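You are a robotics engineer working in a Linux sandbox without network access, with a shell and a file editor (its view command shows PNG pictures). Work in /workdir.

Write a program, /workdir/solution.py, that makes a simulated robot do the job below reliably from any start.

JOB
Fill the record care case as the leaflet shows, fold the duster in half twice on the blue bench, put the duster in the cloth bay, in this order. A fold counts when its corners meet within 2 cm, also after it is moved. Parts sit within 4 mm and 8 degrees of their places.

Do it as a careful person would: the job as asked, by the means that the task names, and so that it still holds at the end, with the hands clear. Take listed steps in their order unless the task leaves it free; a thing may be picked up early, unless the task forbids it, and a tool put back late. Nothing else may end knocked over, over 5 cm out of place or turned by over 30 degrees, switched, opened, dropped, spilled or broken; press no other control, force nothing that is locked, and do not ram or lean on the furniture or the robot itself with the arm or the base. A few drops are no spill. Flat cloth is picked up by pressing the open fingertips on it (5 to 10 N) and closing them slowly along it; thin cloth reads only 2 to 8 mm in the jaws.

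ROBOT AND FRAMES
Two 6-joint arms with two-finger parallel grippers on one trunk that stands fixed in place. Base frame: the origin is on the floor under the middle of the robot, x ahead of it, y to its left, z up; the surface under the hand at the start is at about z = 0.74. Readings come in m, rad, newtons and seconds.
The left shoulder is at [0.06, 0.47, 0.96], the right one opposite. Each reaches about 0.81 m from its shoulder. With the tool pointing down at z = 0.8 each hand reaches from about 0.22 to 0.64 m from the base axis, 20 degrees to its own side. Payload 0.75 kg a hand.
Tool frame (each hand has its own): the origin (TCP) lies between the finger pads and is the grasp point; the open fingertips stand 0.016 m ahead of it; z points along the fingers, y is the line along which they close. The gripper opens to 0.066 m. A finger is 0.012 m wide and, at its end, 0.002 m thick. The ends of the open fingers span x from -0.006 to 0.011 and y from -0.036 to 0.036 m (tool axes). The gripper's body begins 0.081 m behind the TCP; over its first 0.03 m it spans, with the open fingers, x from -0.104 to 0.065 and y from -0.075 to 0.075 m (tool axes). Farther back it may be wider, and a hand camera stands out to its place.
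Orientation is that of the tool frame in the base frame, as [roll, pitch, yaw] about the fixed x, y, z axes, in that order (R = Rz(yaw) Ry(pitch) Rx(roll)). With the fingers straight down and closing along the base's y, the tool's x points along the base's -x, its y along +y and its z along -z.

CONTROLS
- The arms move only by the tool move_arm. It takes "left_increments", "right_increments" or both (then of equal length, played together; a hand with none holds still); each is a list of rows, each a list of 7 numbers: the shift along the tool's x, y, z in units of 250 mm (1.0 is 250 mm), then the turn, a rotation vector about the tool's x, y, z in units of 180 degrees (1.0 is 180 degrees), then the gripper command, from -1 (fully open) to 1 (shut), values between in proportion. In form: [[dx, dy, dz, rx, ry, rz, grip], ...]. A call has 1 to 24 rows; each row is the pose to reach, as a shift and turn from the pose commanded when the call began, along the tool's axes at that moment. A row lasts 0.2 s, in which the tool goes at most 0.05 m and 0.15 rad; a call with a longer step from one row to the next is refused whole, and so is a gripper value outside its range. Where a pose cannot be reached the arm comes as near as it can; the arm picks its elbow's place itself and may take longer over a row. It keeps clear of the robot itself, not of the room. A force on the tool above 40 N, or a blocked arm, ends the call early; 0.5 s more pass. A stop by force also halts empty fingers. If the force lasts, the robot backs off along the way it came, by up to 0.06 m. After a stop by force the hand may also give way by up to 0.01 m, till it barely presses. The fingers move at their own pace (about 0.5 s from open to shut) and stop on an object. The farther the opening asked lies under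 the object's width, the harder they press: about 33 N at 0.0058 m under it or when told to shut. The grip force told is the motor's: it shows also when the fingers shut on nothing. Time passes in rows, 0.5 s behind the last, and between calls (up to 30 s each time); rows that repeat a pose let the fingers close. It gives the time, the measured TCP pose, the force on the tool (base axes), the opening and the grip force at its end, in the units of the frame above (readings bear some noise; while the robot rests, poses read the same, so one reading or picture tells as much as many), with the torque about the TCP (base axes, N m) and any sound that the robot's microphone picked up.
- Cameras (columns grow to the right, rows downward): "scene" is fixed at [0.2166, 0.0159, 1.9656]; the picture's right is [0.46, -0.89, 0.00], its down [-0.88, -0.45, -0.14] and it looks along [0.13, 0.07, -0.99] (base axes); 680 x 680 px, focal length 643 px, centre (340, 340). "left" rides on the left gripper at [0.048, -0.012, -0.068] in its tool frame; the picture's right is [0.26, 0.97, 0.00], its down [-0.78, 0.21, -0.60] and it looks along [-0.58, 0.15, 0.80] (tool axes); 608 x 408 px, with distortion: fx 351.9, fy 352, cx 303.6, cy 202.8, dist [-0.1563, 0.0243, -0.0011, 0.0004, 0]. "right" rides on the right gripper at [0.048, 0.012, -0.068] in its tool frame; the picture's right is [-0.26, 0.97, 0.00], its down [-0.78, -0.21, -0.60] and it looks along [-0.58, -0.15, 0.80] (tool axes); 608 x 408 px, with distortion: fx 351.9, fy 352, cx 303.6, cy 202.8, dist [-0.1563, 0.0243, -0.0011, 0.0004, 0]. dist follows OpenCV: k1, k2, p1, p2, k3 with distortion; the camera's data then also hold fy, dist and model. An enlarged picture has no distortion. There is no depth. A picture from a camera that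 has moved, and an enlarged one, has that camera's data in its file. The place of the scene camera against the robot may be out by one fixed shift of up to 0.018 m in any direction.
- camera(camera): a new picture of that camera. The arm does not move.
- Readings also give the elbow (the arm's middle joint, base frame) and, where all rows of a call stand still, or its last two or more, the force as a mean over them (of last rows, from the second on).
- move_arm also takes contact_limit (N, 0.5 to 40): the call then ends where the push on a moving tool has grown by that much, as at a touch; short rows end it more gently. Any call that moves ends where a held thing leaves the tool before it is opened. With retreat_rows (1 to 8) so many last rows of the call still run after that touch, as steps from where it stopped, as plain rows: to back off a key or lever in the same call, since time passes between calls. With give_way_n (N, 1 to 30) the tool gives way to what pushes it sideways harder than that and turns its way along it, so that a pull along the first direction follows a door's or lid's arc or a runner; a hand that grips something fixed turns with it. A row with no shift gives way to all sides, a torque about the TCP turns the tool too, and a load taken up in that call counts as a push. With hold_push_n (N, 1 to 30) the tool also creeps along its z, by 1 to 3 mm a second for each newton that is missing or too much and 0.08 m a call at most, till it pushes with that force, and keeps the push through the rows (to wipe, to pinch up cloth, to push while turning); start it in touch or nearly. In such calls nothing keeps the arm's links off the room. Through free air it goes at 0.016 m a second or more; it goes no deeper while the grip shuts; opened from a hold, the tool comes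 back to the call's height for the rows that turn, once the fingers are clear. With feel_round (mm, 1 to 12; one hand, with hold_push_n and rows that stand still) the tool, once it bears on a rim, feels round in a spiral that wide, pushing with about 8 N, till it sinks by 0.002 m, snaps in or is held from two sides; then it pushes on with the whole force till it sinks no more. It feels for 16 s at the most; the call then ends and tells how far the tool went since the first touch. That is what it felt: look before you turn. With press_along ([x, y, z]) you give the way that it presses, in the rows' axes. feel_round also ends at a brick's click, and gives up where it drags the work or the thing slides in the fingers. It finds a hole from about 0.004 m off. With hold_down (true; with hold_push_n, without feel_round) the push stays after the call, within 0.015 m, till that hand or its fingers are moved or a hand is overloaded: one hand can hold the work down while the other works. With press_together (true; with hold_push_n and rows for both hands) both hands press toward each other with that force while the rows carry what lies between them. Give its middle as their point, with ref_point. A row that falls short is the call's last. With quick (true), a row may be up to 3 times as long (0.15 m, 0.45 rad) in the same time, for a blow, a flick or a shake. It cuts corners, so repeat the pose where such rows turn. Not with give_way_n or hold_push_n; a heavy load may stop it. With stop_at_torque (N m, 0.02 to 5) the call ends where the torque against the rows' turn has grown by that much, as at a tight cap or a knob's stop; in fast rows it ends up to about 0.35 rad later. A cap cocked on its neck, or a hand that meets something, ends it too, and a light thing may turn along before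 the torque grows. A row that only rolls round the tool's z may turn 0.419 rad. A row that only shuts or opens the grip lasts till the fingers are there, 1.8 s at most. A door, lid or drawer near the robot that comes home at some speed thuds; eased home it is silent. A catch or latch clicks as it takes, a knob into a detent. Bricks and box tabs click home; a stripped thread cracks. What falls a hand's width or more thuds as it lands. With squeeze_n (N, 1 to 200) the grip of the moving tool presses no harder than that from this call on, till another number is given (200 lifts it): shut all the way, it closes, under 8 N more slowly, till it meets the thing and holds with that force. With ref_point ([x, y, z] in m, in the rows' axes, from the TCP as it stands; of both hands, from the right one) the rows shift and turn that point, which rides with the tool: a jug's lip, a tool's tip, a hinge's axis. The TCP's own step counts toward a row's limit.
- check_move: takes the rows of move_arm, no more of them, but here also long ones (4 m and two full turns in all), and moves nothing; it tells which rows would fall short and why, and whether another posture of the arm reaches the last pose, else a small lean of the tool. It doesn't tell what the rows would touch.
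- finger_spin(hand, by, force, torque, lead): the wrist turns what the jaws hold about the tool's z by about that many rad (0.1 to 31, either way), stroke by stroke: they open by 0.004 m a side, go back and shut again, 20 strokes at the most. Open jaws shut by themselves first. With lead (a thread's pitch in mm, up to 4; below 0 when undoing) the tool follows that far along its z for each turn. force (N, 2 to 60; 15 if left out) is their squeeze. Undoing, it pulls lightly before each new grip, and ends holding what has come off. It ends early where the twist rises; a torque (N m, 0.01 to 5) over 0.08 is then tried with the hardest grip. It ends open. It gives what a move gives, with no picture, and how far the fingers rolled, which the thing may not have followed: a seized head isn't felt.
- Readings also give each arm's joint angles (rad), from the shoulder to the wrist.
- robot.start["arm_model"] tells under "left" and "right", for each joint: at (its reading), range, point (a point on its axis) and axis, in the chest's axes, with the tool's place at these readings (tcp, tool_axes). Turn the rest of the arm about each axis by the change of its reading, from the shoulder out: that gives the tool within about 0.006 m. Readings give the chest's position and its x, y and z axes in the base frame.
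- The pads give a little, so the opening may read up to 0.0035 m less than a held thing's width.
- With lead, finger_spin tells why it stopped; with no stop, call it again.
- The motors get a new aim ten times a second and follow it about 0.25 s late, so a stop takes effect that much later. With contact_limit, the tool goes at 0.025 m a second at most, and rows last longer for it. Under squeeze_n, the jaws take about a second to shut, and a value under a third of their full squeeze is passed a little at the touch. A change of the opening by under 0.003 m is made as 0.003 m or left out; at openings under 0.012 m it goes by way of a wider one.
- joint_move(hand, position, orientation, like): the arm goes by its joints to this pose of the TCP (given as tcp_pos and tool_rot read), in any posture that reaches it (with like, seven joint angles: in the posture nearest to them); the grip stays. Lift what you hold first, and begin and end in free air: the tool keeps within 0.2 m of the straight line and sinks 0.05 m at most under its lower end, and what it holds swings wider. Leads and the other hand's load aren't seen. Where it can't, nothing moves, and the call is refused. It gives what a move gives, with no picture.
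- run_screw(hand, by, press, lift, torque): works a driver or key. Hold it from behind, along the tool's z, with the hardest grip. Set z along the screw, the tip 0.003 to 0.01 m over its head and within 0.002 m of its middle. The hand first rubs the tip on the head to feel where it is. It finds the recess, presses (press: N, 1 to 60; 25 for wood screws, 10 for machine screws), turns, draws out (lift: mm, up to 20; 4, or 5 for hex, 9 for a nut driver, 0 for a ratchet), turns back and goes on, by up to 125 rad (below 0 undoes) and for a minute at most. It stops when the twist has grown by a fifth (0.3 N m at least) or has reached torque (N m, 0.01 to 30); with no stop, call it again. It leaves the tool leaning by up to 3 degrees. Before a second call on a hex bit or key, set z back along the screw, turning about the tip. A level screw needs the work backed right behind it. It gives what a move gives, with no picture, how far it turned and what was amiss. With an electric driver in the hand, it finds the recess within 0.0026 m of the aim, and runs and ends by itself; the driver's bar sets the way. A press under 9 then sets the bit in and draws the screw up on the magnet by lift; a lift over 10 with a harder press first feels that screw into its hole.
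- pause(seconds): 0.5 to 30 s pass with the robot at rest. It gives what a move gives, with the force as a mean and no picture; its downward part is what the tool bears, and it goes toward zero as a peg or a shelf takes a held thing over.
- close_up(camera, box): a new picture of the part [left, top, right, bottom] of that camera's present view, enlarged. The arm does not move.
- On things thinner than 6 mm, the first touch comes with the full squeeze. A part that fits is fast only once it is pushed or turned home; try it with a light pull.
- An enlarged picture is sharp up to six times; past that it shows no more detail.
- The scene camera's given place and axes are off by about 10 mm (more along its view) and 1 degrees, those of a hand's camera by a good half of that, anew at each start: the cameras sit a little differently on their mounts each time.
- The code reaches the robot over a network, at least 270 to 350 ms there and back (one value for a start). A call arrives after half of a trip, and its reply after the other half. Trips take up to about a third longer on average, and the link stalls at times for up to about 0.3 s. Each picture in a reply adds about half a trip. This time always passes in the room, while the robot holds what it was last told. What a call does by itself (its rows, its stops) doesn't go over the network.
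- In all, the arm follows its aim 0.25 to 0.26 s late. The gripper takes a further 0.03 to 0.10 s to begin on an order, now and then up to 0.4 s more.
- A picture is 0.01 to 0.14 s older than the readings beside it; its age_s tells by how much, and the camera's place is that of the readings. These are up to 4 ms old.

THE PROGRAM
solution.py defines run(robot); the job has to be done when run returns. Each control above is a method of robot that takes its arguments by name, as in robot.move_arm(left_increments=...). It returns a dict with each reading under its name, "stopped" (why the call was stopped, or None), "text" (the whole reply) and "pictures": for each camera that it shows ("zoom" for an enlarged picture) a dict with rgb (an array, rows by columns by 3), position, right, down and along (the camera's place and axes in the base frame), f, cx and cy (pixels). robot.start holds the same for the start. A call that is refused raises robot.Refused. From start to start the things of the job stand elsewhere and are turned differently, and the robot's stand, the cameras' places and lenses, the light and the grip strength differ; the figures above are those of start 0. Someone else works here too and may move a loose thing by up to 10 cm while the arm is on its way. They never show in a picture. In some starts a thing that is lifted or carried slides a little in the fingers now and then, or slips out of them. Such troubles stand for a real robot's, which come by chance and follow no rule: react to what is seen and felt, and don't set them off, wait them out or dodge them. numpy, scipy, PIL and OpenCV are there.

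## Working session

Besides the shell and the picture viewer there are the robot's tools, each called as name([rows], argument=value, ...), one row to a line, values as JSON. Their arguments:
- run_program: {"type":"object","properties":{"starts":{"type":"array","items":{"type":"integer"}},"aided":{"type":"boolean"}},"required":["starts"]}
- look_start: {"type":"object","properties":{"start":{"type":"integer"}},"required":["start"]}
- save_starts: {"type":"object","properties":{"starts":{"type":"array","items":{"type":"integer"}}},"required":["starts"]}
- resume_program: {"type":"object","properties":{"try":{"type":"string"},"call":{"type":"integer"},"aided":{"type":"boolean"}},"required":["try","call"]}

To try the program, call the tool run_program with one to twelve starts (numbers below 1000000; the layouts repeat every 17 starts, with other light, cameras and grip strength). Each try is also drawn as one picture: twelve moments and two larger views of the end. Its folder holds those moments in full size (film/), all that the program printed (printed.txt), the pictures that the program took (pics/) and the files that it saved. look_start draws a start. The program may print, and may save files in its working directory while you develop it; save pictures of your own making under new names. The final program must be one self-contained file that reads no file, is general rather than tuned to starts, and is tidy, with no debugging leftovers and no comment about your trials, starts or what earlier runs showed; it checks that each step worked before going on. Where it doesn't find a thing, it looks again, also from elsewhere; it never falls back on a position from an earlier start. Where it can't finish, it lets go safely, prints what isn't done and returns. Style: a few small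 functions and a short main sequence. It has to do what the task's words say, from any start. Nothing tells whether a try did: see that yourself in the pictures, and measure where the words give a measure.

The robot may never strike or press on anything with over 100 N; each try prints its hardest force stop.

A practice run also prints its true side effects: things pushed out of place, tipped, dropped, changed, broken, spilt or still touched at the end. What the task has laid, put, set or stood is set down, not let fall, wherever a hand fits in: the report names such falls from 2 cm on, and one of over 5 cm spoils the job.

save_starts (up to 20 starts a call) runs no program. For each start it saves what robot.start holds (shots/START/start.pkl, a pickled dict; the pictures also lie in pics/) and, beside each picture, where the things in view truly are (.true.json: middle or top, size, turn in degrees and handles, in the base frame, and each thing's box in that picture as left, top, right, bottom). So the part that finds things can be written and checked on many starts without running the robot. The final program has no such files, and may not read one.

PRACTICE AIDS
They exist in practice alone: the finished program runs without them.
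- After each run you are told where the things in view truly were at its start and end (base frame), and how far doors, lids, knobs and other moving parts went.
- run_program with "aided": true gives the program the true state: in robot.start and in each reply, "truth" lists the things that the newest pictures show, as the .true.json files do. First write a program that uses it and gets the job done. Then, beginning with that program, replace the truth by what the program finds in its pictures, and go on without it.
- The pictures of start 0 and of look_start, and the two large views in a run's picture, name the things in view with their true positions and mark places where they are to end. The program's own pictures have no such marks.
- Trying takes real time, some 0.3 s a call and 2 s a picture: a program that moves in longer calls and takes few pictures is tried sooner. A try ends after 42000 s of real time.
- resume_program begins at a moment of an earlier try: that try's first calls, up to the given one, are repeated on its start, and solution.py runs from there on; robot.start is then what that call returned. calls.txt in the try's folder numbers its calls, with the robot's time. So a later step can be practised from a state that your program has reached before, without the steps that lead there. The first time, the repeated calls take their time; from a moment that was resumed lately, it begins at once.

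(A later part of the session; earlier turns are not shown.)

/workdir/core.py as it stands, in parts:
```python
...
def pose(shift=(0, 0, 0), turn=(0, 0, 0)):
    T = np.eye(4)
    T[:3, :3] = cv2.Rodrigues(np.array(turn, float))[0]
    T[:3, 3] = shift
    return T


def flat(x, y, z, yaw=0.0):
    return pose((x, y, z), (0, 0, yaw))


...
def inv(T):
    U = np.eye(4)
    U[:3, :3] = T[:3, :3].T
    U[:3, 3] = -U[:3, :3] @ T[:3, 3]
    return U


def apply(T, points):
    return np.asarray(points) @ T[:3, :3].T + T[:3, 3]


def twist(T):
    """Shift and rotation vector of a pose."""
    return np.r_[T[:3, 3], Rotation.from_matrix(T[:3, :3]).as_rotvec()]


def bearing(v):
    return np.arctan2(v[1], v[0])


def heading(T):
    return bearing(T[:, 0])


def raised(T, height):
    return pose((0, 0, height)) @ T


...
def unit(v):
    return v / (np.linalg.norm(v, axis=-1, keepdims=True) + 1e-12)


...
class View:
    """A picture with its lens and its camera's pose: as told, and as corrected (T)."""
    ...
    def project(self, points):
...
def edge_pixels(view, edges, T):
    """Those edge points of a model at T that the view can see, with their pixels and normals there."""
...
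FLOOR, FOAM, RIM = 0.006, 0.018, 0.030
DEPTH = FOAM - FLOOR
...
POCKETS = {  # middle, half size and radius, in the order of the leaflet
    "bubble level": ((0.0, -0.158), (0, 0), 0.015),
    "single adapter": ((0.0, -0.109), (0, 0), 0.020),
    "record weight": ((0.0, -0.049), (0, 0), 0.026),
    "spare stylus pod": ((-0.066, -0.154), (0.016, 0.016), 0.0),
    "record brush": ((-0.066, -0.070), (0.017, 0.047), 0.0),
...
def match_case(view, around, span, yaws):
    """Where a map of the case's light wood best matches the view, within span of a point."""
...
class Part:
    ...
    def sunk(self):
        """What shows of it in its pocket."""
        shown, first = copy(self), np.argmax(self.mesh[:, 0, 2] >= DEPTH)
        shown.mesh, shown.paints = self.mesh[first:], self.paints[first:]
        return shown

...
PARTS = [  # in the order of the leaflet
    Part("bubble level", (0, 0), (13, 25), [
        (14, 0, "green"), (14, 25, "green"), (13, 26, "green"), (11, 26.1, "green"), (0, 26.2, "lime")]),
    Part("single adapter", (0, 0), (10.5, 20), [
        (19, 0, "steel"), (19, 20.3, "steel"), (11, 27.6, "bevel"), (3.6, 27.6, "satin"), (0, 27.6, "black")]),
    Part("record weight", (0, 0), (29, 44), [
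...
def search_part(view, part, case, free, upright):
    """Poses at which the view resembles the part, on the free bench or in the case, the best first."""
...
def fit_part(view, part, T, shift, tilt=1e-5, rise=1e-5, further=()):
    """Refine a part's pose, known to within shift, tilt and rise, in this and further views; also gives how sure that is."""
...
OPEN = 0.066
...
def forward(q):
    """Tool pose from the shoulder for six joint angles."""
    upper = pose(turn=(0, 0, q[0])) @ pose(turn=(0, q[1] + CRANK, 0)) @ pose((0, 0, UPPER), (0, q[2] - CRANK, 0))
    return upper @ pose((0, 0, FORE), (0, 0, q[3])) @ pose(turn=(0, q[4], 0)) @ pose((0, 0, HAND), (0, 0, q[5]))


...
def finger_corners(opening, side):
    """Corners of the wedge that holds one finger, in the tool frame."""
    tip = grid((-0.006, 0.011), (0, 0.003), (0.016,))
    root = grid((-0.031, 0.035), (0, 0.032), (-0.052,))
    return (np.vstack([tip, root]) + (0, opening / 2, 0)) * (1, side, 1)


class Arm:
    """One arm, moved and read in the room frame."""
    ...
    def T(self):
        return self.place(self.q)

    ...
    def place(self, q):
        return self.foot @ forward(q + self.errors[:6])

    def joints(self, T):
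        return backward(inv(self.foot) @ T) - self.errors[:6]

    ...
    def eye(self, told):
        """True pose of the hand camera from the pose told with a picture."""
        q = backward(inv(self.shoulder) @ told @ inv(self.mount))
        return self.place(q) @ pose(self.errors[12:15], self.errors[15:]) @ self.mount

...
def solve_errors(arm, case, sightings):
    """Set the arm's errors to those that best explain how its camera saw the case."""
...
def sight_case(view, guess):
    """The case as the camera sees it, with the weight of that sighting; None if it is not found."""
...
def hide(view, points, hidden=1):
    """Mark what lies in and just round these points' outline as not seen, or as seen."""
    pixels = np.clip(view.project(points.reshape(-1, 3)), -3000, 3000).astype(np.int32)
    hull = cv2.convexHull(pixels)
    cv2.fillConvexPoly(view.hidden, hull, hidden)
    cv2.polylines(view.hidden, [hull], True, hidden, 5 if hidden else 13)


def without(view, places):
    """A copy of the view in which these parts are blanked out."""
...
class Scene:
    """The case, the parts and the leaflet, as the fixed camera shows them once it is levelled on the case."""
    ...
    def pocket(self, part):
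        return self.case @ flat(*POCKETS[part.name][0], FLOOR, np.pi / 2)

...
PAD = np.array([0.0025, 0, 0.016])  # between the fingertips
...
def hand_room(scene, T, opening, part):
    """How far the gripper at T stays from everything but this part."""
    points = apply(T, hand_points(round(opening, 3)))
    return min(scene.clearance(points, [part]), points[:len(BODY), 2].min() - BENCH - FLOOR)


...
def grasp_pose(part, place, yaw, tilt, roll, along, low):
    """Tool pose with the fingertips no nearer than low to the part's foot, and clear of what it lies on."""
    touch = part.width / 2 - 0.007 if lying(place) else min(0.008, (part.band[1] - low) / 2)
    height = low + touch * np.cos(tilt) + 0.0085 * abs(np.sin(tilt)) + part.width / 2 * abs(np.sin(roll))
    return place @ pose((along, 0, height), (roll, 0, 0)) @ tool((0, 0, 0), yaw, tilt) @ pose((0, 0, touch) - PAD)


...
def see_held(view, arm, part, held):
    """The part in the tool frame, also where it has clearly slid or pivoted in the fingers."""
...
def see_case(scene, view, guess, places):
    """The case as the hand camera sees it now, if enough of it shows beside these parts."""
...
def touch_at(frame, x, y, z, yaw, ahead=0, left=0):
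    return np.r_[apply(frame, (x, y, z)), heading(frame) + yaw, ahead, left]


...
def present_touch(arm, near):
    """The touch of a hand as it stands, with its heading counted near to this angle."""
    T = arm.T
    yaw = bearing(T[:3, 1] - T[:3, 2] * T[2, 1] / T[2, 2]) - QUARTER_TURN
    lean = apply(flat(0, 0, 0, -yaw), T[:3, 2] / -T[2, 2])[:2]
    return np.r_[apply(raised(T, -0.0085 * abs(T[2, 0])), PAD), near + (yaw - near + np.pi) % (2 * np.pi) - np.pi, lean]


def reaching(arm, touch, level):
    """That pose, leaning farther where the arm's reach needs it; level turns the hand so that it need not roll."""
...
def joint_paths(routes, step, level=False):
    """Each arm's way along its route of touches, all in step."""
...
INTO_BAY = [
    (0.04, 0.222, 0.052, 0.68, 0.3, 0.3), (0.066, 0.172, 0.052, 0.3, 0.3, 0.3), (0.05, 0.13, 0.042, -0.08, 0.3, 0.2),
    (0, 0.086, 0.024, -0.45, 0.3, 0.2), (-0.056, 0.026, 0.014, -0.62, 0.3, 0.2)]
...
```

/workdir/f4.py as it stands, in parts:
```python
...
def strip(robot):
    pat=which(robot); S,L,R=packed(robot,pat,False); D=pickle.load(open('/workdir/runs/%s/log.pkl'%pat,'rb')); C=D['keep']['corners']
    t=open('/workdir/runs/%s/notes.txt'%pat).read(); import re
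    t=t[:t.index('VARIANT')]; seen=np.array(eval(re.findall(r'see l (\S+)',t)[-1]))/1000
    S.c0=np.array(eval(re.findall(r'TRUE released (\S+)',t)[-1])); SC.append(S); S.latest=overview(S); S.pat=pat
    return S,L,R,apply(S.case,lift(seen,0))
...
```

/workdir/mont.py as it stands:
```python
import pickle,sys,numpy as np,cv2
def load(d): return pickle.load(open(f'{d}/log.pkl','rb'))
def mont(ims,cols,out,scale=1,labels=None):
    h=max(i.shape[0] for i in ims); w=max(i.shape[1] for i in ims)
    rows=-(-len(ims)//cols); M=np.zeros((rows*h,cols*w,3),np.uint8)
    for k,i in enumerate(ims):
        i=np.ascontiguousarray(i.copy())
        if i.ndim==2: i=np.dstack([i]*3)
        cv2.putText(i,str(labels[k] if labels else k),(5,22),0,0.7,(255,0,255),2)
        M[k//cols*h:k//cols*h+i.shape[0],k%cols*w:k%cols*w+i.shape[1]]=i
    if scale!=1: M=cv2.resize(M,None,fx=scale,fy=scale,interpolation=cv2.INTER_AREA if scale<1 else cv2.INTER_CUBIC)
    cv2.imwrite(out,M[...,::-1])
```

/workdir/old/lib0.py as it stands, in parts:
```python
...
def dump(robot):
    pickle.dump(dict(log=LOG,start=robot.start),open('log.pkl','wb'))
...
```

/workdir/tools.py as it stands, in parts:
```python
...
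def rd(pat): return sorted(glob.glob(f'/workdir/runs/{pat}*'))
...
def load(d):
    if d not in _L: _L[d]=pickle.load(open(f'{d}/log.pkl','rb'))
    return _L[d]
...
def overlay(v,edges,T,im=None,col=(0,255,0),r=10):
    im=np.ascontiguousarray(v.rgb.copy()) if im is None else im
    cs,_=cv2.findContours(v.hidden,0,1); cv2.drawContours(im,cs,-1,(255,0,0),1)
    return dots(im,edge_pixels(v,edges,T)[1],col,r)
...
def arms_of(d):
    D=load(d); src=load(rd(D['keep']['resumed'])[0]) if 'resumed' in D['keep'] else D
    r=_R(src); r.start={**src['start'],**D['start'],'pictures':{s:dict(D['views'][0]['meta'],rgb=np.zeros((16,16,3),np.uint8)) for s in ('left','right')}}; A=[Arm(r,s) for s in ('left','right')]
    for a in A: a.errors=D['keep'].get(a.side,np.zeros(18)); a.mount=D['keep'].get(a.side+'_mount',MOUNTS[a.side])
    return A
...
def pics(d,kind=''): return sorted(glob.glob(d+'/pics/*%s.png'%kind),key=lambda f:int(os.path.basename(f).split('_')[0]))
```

View /workdir/v/a.png

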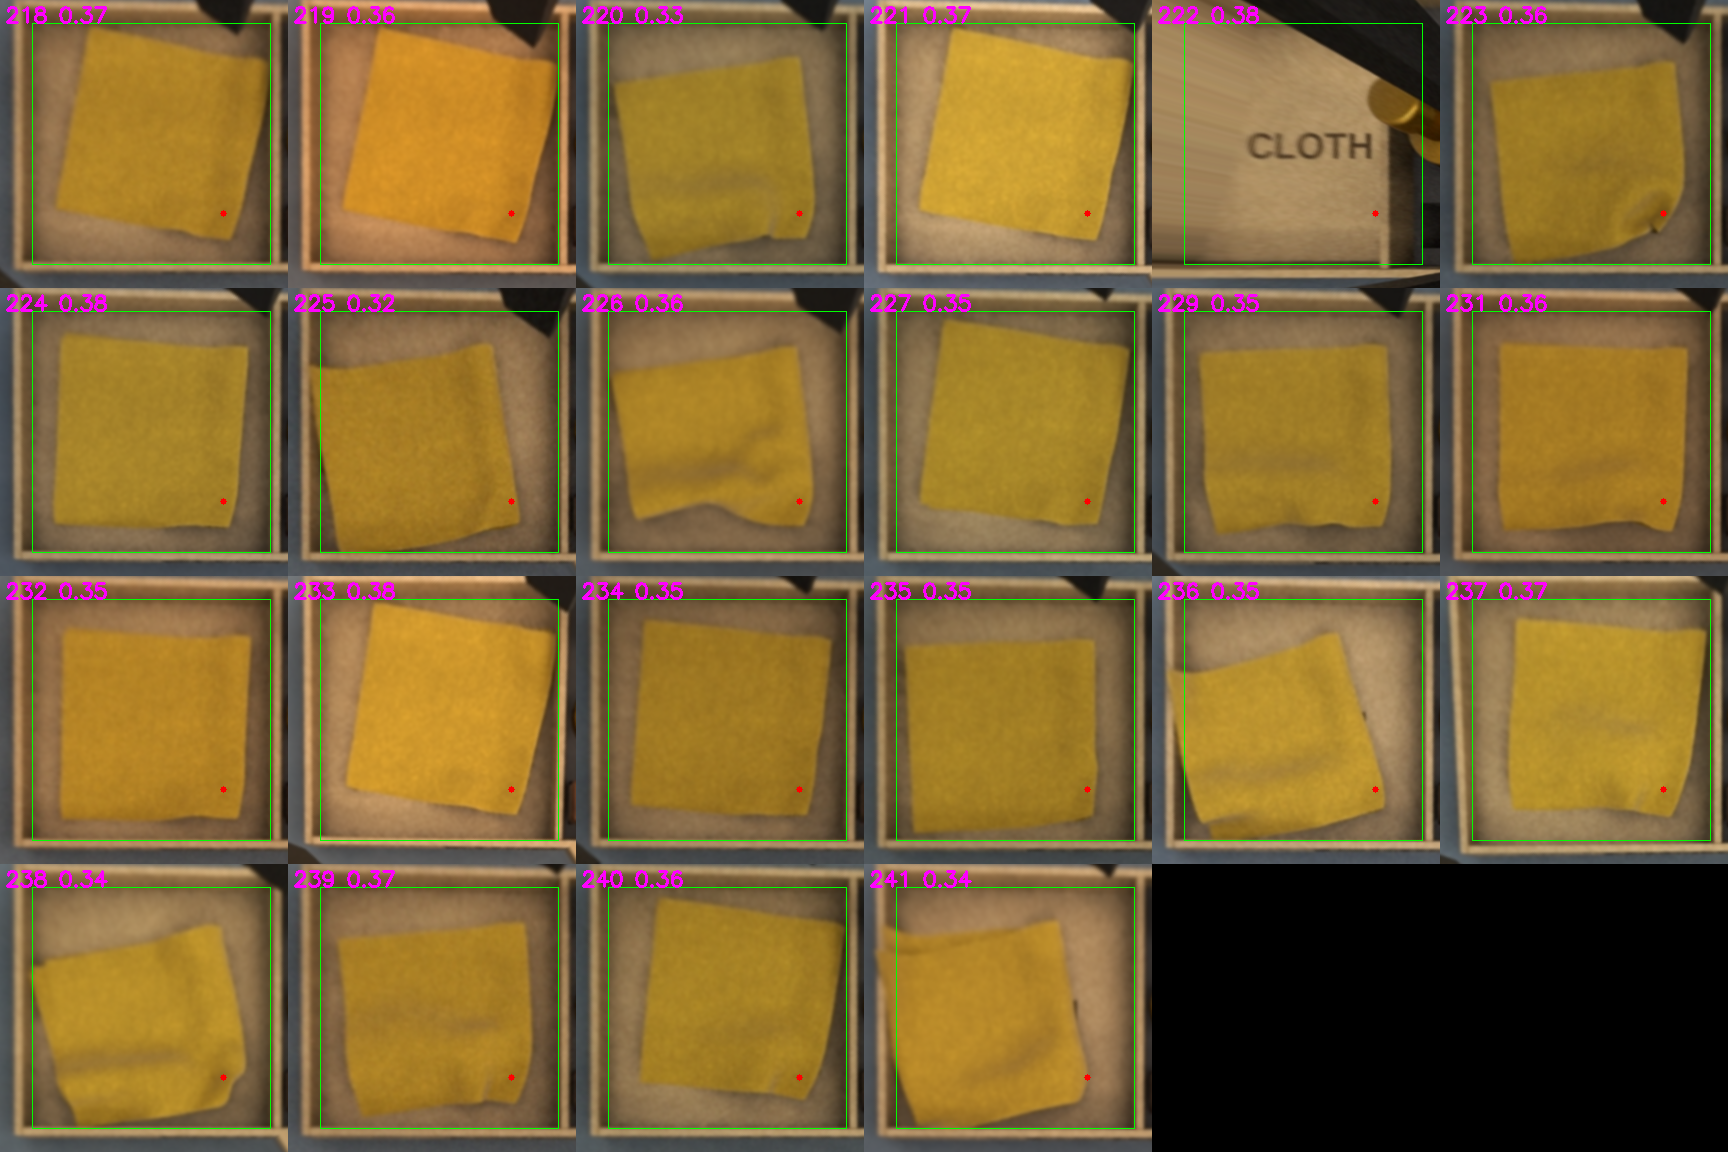

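```bash
cd /workdir && cat > t93.py <<'E'
from tools import *
d=rd('179_start229')[0]; L,R=arms_of(d); case=load(d)['keep']['case']
def sim(route,Lt=0.125,start=(0.009,0.255)):
    t0=touch_at(case,*start,0.008,0.785,0.2,0.12); T=reaching(R,t0,True); R.told=R.shoulder@forward(R.joints(T)); p=present_touch(R,0.7)
    path=joint_paths({R:[p]+[touch_at(case,*t) for t in route]},0.002)[R]; Ts=[R.place(q) for q in path]
    def implied(T):
        y=unit(T[:3,1]*(1,1,0)); edge=unit(np.cross(T[:3,1],(0,0,1))); return bearing(y)+np.arcsin(T[:3,2]@edge)
    a=np.radians(137); i0=implied(T); P=np.array([apply(inv(case)@T,PAD) for T in Ts]); out=[]
    for k in range(1,len(P)):
        dv=(P[k]-P[k-1])[:2]; off=(bearing(-dv)-a+np.pi)%(2*np.pi)-np.pi; a+=np.sin(off)*np.linalg.norm(dv)/Lt
        out.append((*(P[k]*1000),np.degrees(off),np.degrees(a),137+np.degrees(implied(Ts[k])-i0),np.degrees(np.arccos(-Ts[k][2,2])),1000*room(Ts[k])))
    out=np.array(out)
    for t in route: print(out[np.linalg.norm(out[:,:2]-np.array(t[:2])*1000,axis=1).argmin()-1].round().astype(int))
    print('worst off',out[:,3].min().round(),'start',p[3:],'room',out[10:,-1].min().round(1))
S=Scene.__new__(Scene); S.case=case; S.leaflet=None; S.places={p:S.pocket(p) for p in PARTS}
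def room(T): return hand_room(S,T,0.003,None)
if __name__=='__main__':
    sim(INTO_BAY)
    sim([(0.045,0.222,0.052,0.9,0.3,0.1),(0.12,0.145,0.052,0.8,0.3,0.1),(0.1,0.08,0.052,0.5,0.3,0.1),(0.035,0.025,0.03,0.05,0.3,0.1),(-0.056,0.012,0.014,-0.45,0.3,0.2)])
E
python3 t93.py
```

```text
[ 40 222  54  -3 136 127  24  25]
[ 66 173  54 -12 129 103  23  21]
[ 51 131  45 -45 114  80  20  36]
[  1  87  27 -47  88  58  20  34]
[-55  27  17 -22  69  48  20   7]
worst off -71.0 start [0.8349 0.4236 0.12  ] room 7.2
[ 44 223  54   0 137 139  23  26]
[119 146  55  -1 135 131  20  22]
[100  81  54 -40 112 111  18  20]
[ 36  26  33 -41  80  85  18  11]
[-54  12  17 -39  47  58  20   6]
worst off -72.0 start [0.8349 0.4236 0.12  ] room 6.0
```

```bash
cd /workdir && cat > lc.py <<'E'
# lc.py RUN kind from to cols height : pictures of a clean run
import sys
from tools import *
d=rd(sys.argv[1])[0]; ims=[];lab=[]; H=int(sys.argv[6])
for f in pics(d,sys.argv[2].strip('.')):
    n=int(os.path.basename(f).split('_')[0])
    if int(sys.argv[3])<=n<=int(sys.argv[4]):
        im=cv2.imread(f)[...,::-1]
        if im.shape[0]==408 and len(sys.argv)<8: im=im[0:280,90:440] if 'right' in f else im[0:280,170:520]
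        ims.append(cv2.resize(im,(H*im.shape[1]//im.shape[0],H),interpolation=cv2.INTER_AREA)); lab.append(os.path.basename(f)[:-4])
mont(ims,int(sys.argv[5]),'v/a.png',labels=lab,scale=1)
E
python3 lc.py 204_start234 right 120 300 7 200
```

```text
(no output)
```

View /workdir/v/a.png

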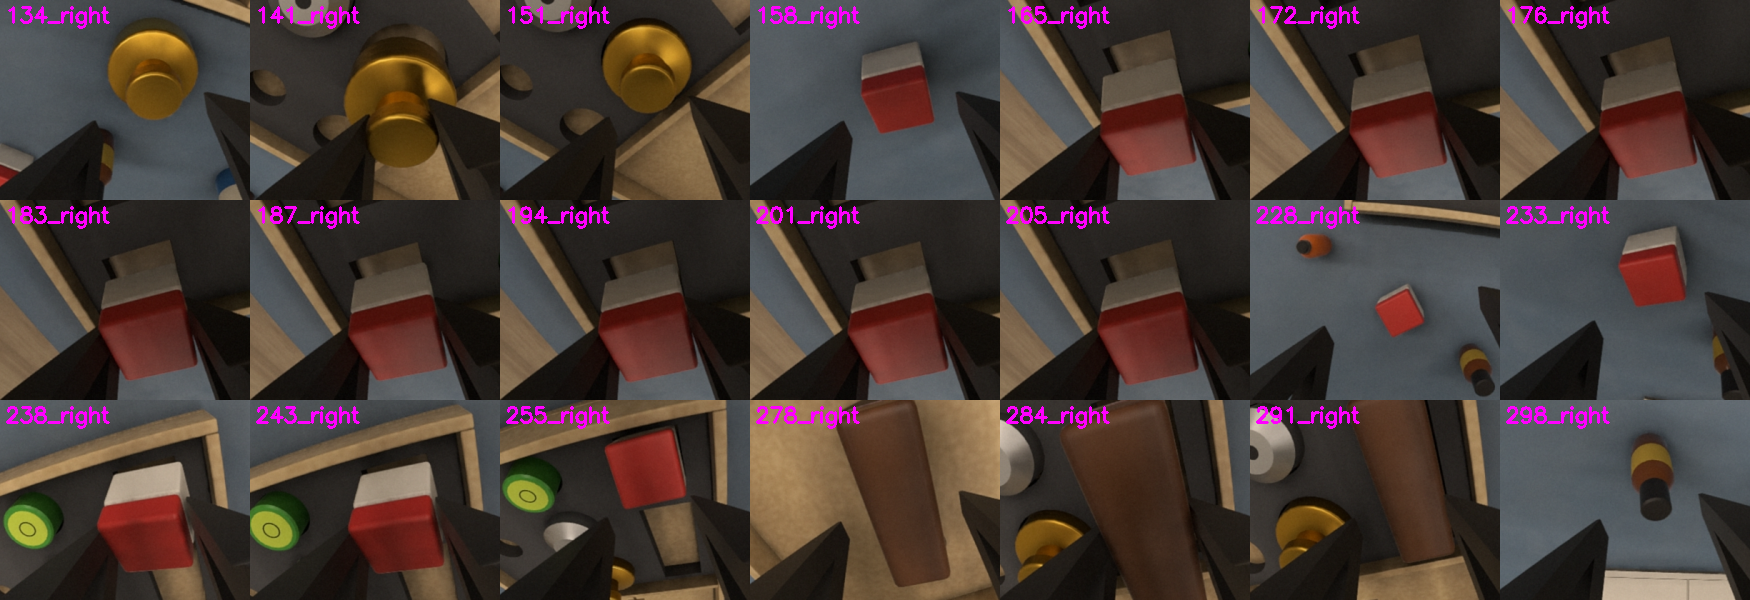

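```bash
cd /workdir && cat >> tools.py <<'E'

def pic(f): return dict(json.load(open(f[:-4]+'.json')),rgb=cv2.imread(f)[...,::-1].copy())
def replay(d):
    """scene and arms of a clean run, from its pictures"""
    class R:
        start=pickle.load(open('/workdir/shots/%s/start.pkl'%d.split('start')[1].split('_')[0],'rb'))
        def camera(s,camera): return {'pictures':{'scene':pic(pics(d,'scene')[0 if not os.path.basename(pics(d,'scene')[0]).startswith('000') else 1])}}
        def close_up(s,camera,box): return {'pictures':{'zoom':pic(pics(d,'zoom')[0])}}
    r=R(); S=Scene(r); A=[Arm(r,s) for s in ('left','right')]
    for a in A:
        vs=[View(pic(f)) for f in pics(d,a.side) if not os.path.basename(f).startswith('000')][:8]; sg=[]
        for v in vs:
            lookat(a,v,OPEN); g=S.case if len(sg)>2 else match_case(v,S.case[:2,3],0.09,heading(S.case)+np.arange(-0.2,0.21,0.05))
            sg+=filter(None,[sight_case(v,g)]); solve_errors(a,S.case,sg)
        for v in vs: v.T=a.eye(v.told)
        solve_errors(a,S.case,list(filter(None,[sight_case(v,S.case) for v in vs]))); a.bench=np.median([v.bench for v in vs],axis=0)
    return S,A
def lookat(a,v,opening):
    a.told=v.told@inv(a.mount); a.opening=opening; v.T=a.eye(v.told); v.bench=v.bench if a.bench is None else a.bench
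    for side in (-1,1):
        c=finger_corners(opening,side); sh=np.linspace(0,1,8)[:,None,None,None]
        cv2.fillConvexPoly(v.hidden,cv2.convexHull(v.project(apply(a.T,(c[:4,None]*(1-sh)+c[None,4:]*sh).reshape(-1,3))).astype(np.int32)),1)
    return v
E
```

```text
(no output)
```

save_starts(starts=[234])

```text
shots/234: start.pkl, pics/000_scene.true.json, pics/000_right.true.json, pics/000_left.true.json
```

```bash
cd /workdir && cat > t94.py <<'E'
from tools import *
d=rd('204_start234')[0]; S,(L,R)=replay(d); pod=PARTS[3]; print(S.case[:3,3],R.errors)
pickle.dump((S.case,R.errors,R.bench),open('cache/c234.pkl','wb'))
ims=[];lab=[]
others={p:S.pocket(p) for p in PARTS[:3]}
for n in (165,183,205,238,243,255):
    v=lookat(R,View(pic(d+'/pics/%d_right.png'%n)),0.03 if n<250 else 0.036)
    if n<250:
        g=flat(*apply(R.T,(0.0025,0,0.008))-(0,0,0.022),heading(R.T)); w=without(v,{}); hide(w,apply(g,pod.mesh),0)
        T,m=max([fit_part(w,pod,raised(g,z),0.003,0.1,rise=0.003) for z in (-.008,-.004,0,.004)],key=lambda f:f[1]); T,m=fit_part(w,pod,T,0.002,0.1,rise=0.002)
        case=see_case(S,v,S.case,{**others,pod:T})
    else:
        case=see_case(S,v,S.case,{**others,pod:S.pocket(pod)}); home=case@inv(S.case)@S.pocket(pod)
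        s=fit_part(v,pod.sunk(),home,0.002,0.02,rise=0.0005); print('settled',s[1],twist(inv(case)@s[0]@inv(home)@case)[3:]*57.3,(s[0]-home)[:3,3]*1000)
        for z in (0.004,0.008,DEPTH):
            T,m=fit_part(v,pod.sunk(),raised(home,z),0.002,0.1,rise=0.002); print(' perch',m,twist(inv(case)@T@inv(home)@case)[3:]*57.3,(T-home)[:3,3]*1000)
        for turn in ((0.25,0,0),(-.25,0,0),(0,.25,0),(0,-.25,0)):
            T2,m2=fit_part(v,pod.sunk(),raised(home,0.005)@pose(turn=turn),0.002,0.1,rise=0.002); print(' tilt',turn,m2,twist(inv(case)@T2@inv(home)@case)[3:]*57.3,(T2-home)[:3,3]*1000)
            if m2>m: T,m=T2,m2
    rel=inv(case)@T; hand=inv(case)@R.T
    print(n,'m %.2f'%m,'foot',((rel[:3,3]-(*POCKETS[pod.name][0],FLOOR))*1000).round(1),'axis',(rel[:2,2]*57.3).round(1),'head',round(np.degrees(heading(rel))%90,1),'hand z',(hand[:2,2]*57.3).round(1),'tip',(apply(hand,PAD)*1000).round(1),'case',((case-S.case)[:3,3]*1000).round(1),np.degrees(heading(case)-heading(S.case)).round(1))
    im=overlay(v,pod.edges,T); im=overlay(v,case_edges,case,im,(255,255,0)); ims.append(cv2.resize(im[0:280,130:410],None,fx=2,fy=2,interpolation=cv2.INTER_CUBIC)); lab.append(str(n))
mont(ims,3,'v/a.png',labels=lab,scale=1)
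E
python3 t94.py; sed -n 140,230p runs/204_start234/calls.txt | awk '{printf "%s:%.1f%s ", $1, $2-p, ($4=="move_arm"?"":substr($4,1,3)); p=$2}'
```

```text
[ 0.412  -0.1365  0.74  ] [-0.0169  0.004  -0.0044  0.1118  0.0221 -0.0275  0.011   0.0175  0.0042  0.0037  0.0005 -0.0318  0.0072  0.0022 -0.0057 -0.0025 -0.0028 -0.0005]
165 m 1.11 foot [-0.2  1.3 31.9] axis [ 0.5 -3.1] head 89.4 hand z [  0.1 -17. ] tip [ -66.1 -155.6   52.8] case [-0.  -1.  -0.4] -0.0
183 m 0.88 foot [ 0.1 -1.1 27.2] axis [-0.2  5.1] head 89.5 hand z [  1.2 -14.6] tip [ -66.  -155.1   47. ] case [ 0.6 -1.  -0.3] 0.1
205 m 1.02 foot [ 1.2 -5.2 24.9] axis [0.2 4.8] head 89.7 hand z [  0.8 -11.6] tip [ -64.9 -159.2   42.5] case [0. 0. 0.] 0.0
238 m 1.44 foot [-4.  -6.4 29.5] axis [10.8 14.8] head 3.3 hand z [ 0.  -0.3] tip [ -66.6 -156.1   51.4] case [0.1 0.  0.8] 0.2
243 m 1.37 foot [-1.8 -3.9 23.2] axis [ 7.4 16.3] head 2.3 hand z [ 0.3 -0.1] tip [ -65.6 -153.2   44.9] case [ 0.1 -0.1  0.7] 0.2
settled 1.2103926042097768 [ 0.3662 -0.0094  2.4546] [ 0.9614 -2.4785 -0.0621]
 perch 1.1683786897132915 [3.5135 1.5997 2.0487] [0.1399 0.3929 3.5303]
 perch 1.087264253256358 [ 1.5494 -3.2881  1.9163] [ 1.5774 -0.0879  7.4008]
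 perch 1.0680679372627244 [-1.2132 -3.7239  2.0787] [ 1.6717 -1.7991  9.8227]
 tilt (0.25, 0, 0) 0.8124903121820641 [ 3.5228 12.3333  1.3303] [-0.5333 -1.0781  3.7725]
 tilt (-0.25, 0, 0) 0.6810379453550177 [ -0.8223 -11.0132 -11.5   ] [-0.9885 -1.3491  3.8802]
 tilt (0, 0.25, 0) 0.763593415734089 [-10.925   -2.4313   1.7929] [1.4181 0.5763 4.7834]
 tilt (0, -0.25, 0) 1.3049971079072753 [16.981   1.0183  2.6542] [0.3962 2.9985 4.0099]
255 m 1.30 foot [0.4 3.  4. ] axis [  1.4 -16.7] head 2.6 hand z [ 3.1 17.5] tip [ -65.  -153.9   60.9] case [1.  1.5 0.5] 0.2
140:348.1cam 141:2.8 142:3.2 143:2.0 144:0.3cam 145:2.8 146:2.7 147:2.6 148:3.3 149:2.3 150:0.3cam 151:2.8 152:3.2 153:2.0 154:0.4cam 155:2.9 156:2.6 157:2.7 158:3.3 159:2.3 160:0.4cam 161:2.8 162:2.7 163:2.6 164:3.4 165:2.2 166:0.4cam 167:2.7 168:3.3 169:2.2 170:0.3cam 171:2.8 172:2.6 173:2.9 174:3.3 175:2.3 176:5.8 177:3.4 178:1.9 179:2.6 180:2.8 181:2.7 182:2.4 183:2.7 184:1.7 185:1.6 186:2.5 187:5.3 188:1.2joi 189:0.3clo 190:5.6 191:0.4cam 192:8.0 193:1.0joi 194:5.7 195:0.3cam 196:2.8 197:3.9 198:2.0 199:4.7 200:0.4cam 201:2.8 202:3.3 203:2.1 204:0.3cam 205:3.2 206:2.5 207:2.7 208:3.6 209:2.6 210:2.7 211:2.7 212:1.7 213:1.7 214:2.4 215:0.4cam 216:5.7 217:1.0joi 218:0.3clo 219:7.1 220:1.8 221:0.4cam 222:2.6 223:3.7 224:1.9 225:3.8 226:0.4cam 227:3.5 228:1.8 229:2.0 230:2.5 
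```

View /workdir/v/a.png

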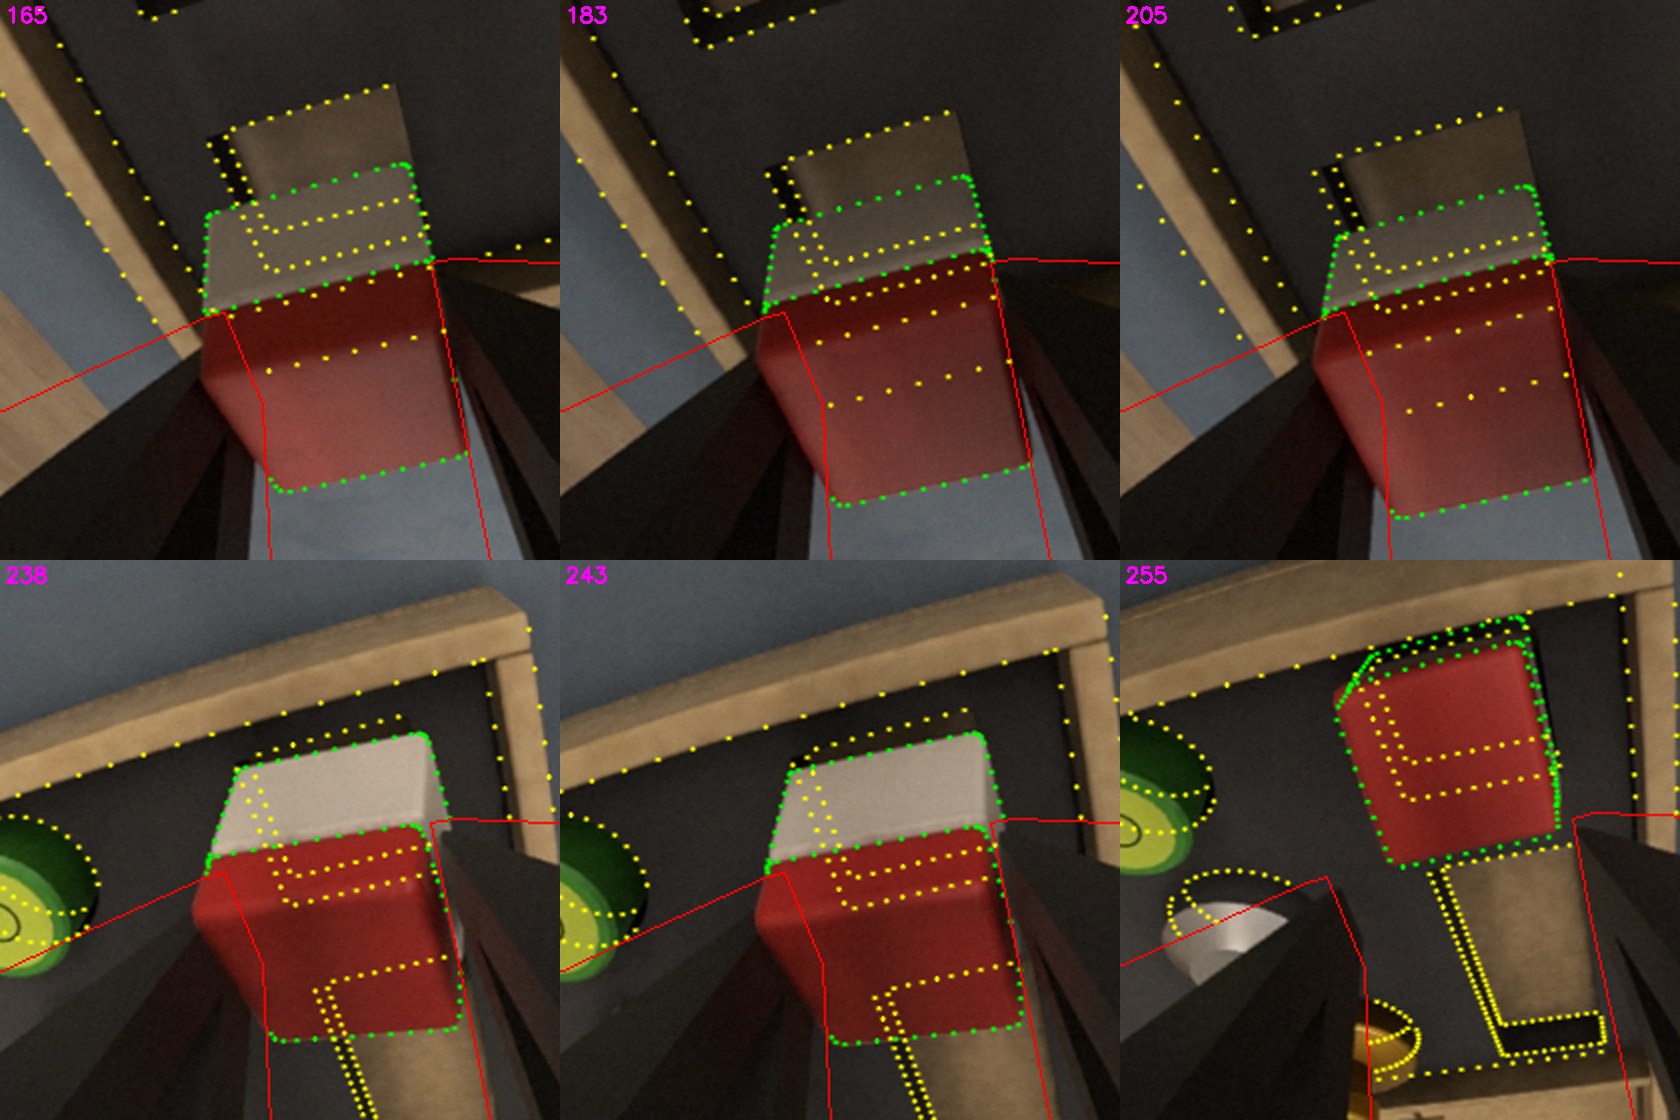

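```bash
cd /workdir && cat > t95.py <<'E'
from tools import *
d=rd('204_start234')[0]; S,(L,R)=replay(d); pod=PARTS[3]
ims=[];lab=[]
print([os.path.basename(f) for f in pics(d) if 205<int(os.path.basename(f).split('_')[0])<265])
for n in (158,228,233):
    v=lookat(R,View(pic(d+'/pics/%d_right.png'%n)),0.048); hand=inv(S.case)@R.T
    fits=[fit_part(v,pod,T,0.006) for T in search_part(v,pod,S.case,lambda p:np.ones(len(p),bool),True)]; T,m=max(fits,key=lambda f:f[1]); T2,m2=fit_part(v,pod,T,0.003,0.1,0.003)
    print(n,'hand z',(hand[:2,2]*57.3).round(1),'y',(hand[:3,1]).round(2),'tip',(apply(R.T,PAD)*1000).round(1),'pod',(T[:3,3]*1000).round(1),round(np.degrees(heading(T))%90,1),'%.2f'%m,'free',(T2[:2,2]*57.3).round(1),'%.2f'%m2)
    ims.append(cv2.resize(overlay(v,pod.edges,T)[0:280,130:410],None,fx=2,fy=2,interpolation=cv2.INTER_CUBIC)); lab.append(str(n))
mont(ims,3,'v/a.png',labels=lab,scale=1)
E
python3 t95.py
```

```text
['226_zoom.png', '228_right.png', '233_right.png', '238_right.png', '243_right.png', '255_right.png', '258_zoom.png', '261_left.png']
158 hand z [15.8 -5.2] y [0.32 0.95 0.  ] tip [ 665.4 -272.7  786.9] pod [ 673.4 -276.8  740. ] 69.9 1.50 free [ 2.8 -0.5] 1.55
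228 hand z [-12.6  -4.4] y [-0.34  0.94  0.  ] tip [ 561.5 -270.8  864.7] pod [ 588.2 -275.6  740. ] 33.3 1.65 free [-2.1  5.4] 1.72
233 hand z [15.7 -1.5] y [-0.52  0.84 -0.17] tip [ 579.8 -275.4  807. ] pod [ 588.8 -275.7  740. ] 33.0 1.49 free [2.8 0.7] 1.60
```

View /workdir/v/a.png

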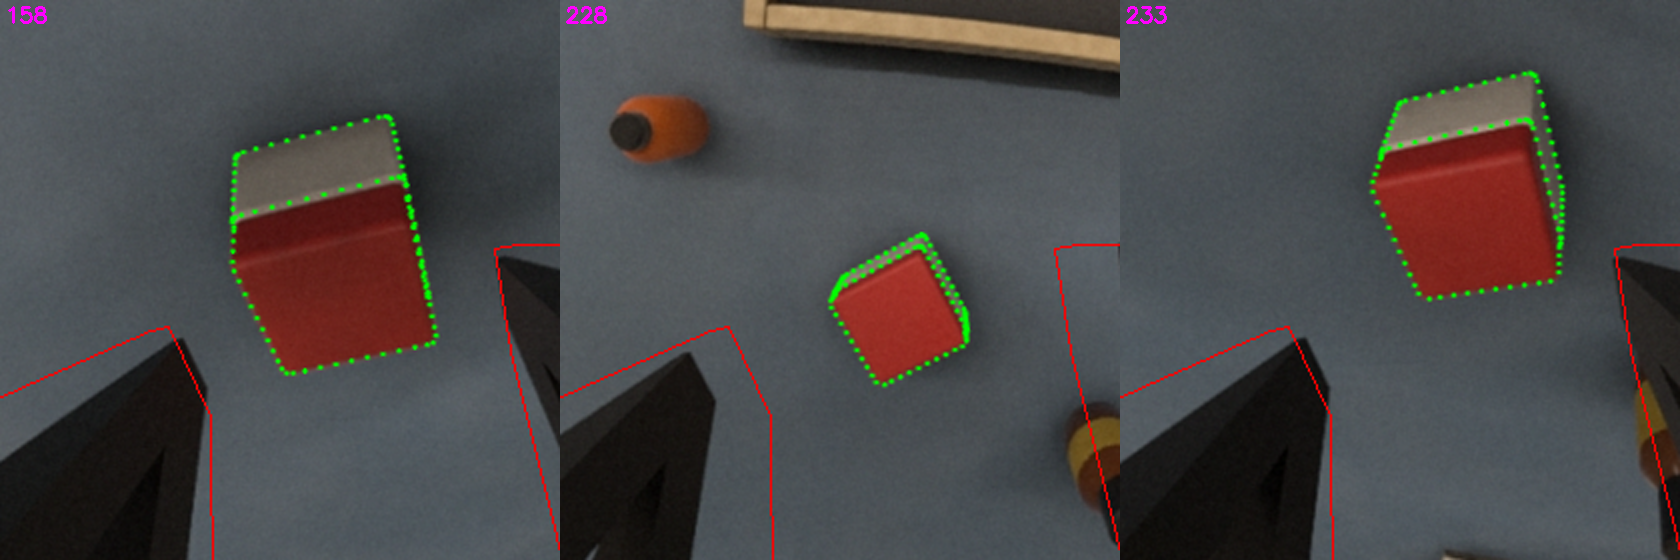

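```bash
cd /workdir && cat > t96.py <<'E'
from tools import *
d=rd('204_start234')[0]; S,(L,R)=replay(d); pod=PARTS[3]
ims=[];lab=[]; others={p:inv(S.case)@S.pocket(p) for p in PARTS[:3]}; case=S.case
held=held0=inv(grasp_pose(pod,np.eye(4),0,0.3,0,0,0.013))
for n in (165,172,176,183,187,194,201,205):
    v=lookat(R,View(pic(d+'/pics/%d_right.png'%n)),0.03)
    held=see_held(v,R,pod,held); case=see_case(S,v,case,{**{o:case@T for o,T in others.items()},pod:R.T@held})
    rel=inv(case)@R.T@held; hand=inv(case)@R.T; w=without(v,{pod:R.T@held,**{o:case@T for o,T in others.items()}})
    print(n,'held',(twist(inv(held0)@held)*np.repeat([1000,57.3],3)).round(1),'case',(twist(inv(S.case@pose((-.066,-.154,FOAM)))@case@pose((-.066,-.154,FOAM)))*np.repeat([1000,57.3],3)).round(1),len(edge_pixels(w,case_edges,case)[0]),'foot',((rel[:3,3]-(*POCKETS[pod.name][0],FLOOR))*1000).round(1),'tip',(apply(inv(S.case)@R.T,PAD)*1000).round(1))
    im=overlay(v,pod.edges,R.T@held); im=overlay(w,case_edges,case,im,(255,255,0)); ims.append(cv2.resize(im[0:260,170:410],None,fx=1.8,fy=1.8,interpolation=cv2.INTER_CUBIC)); lab.append(str(n))
mont(ims,4,'v/a.png',labels=lab,scale=1)
E
python3 t96.py; grep -h -B12 "SINK False" runs/1[5-7]*/notes.txt | grep PLAN | awk '{print $4,$9,$10}' | sort | uniq -c | sort -k2,2 -k4n | tr '\n' ';'; echo;  grep -h "PLAN ssp insert" runs/1[5-7]*/notes.txt | awk '{print $10}' | sort -n | uniq -c | tr '\n' ';'
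```

```text
165 held [-0.   0.   0.6 -0.2 -0.1  0.1] case [-0.1 -1.  -0.4 -0.   0.  -0. ] 63 foot [-0.   0.7 31.8] tip [ -66.1 -156.6   52.4]
172 held [ 0.7 -0.1  1.2 -0.7 -1.2  0.2] case [-0.  -1.  -0.5 -0.  -0.  -0. ] 60 foot [ 0.8 -1.7 26. ] tip [ -65.3 -158.5   45.9]
176 held [ 1.  -0.2  1.3 -0.9 -2.2  0.4] case [ 0.2 -0.8 -0.3 -0.1  0.  -0. ] 61 foot [ 0.1 -1.  26.1] tip [ -65.9 -157.5   46. ]
183 held [ 0.7 -0.1  2.3 -1.  -3.6  0.3] case [ 0.9 -1.  -0.1 -0.1  0.   0.1] 61 foot [ 0.2  1.1 27.7] tip [ -65.1 -156.1   46.7]
187 held [ 1.3 -0.1  2.5 -0.4 -2.5 -0. ] case [ 0.9 -1.1 -0.1 -0.2  0.   0.1] 61 foot [ 1.7  0.1 25.8] tip [ -63.6 -156.9   44.7]
194 held [ 1.4 -0.   2.9 -0.5 -4.1  0.5] case [ 0.9 -1.1 -0.1 -0.2  0.   0.1] 56 foot [-0.4 -0.6 25.4] tip [ -65.5 -157.2   43.8]
201 held [ 1.9 -0.1  3.7 -0.6 -5.7  0.6] case [ 0.9 -1.1 -0.1 -0.2  0.   0.1] 55 foot [ 1.1 -1.2 26.1] tip [ -64.  -157.6   43.7]
205 held [ 1.4  0.1  4.3 -0.5 -6.9  0.4] case [ 0.9 -1.1 -0.1 -0.2  0.   0.1] 56 foot [ 0.5 -2.1 25.6] tip [ -64.9 -159.2   42.5]
      1 bl tilt 0.0;      1 bl tilt 0.7;      5 bl tilt 24.1;      4 bl tilt 27.5;     17 rb tilt 0.0;      1 rb tilt 1.1;      2 rb tilt 24.1;      1 rw tilt 7.0;      1 rw tilt 7.2;      1 rw tilt 10.2;      1 rw tilt 13.9;      1 rw tilt 14.0;      1 rw tilt 17.1;      2 sa tilt 3.4;      1 sa tilt 6.9;      1 sa tilt 10.3;      1 sa tilt 11.7;      4 sb tilt 0.0;      2 sfb tilt 0.0;      1 sfb tilt 13.8;      1 sfb tilt 24.1;      1 sfb tilt 27.5;      8 ssp tilt 0.0;      1 ssp tilt 3.4;      1 ssp tilt 6.9;      6 ssp tilt 10.3;      1 ssp tilt 11.5;      8 ssp tilt 13.8;      5 ssp tilt 17.2;      3 ssp tilt 24.1;      1 ssp tilt 24.6;      2 ssp tilt 27.5;      1 ssp tilt 30.7;      1 wb tilt 0.0;      9 wb tilt 27.5;
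     26 0.0;      7 3.4;      4 6.9;     15 10.3;      1 11.5;     11 13.8;      1 15.1;      7 17.2;      7 24.1;      1 24.6;      1 26.7;      3 27.5;      1 30.7;
```

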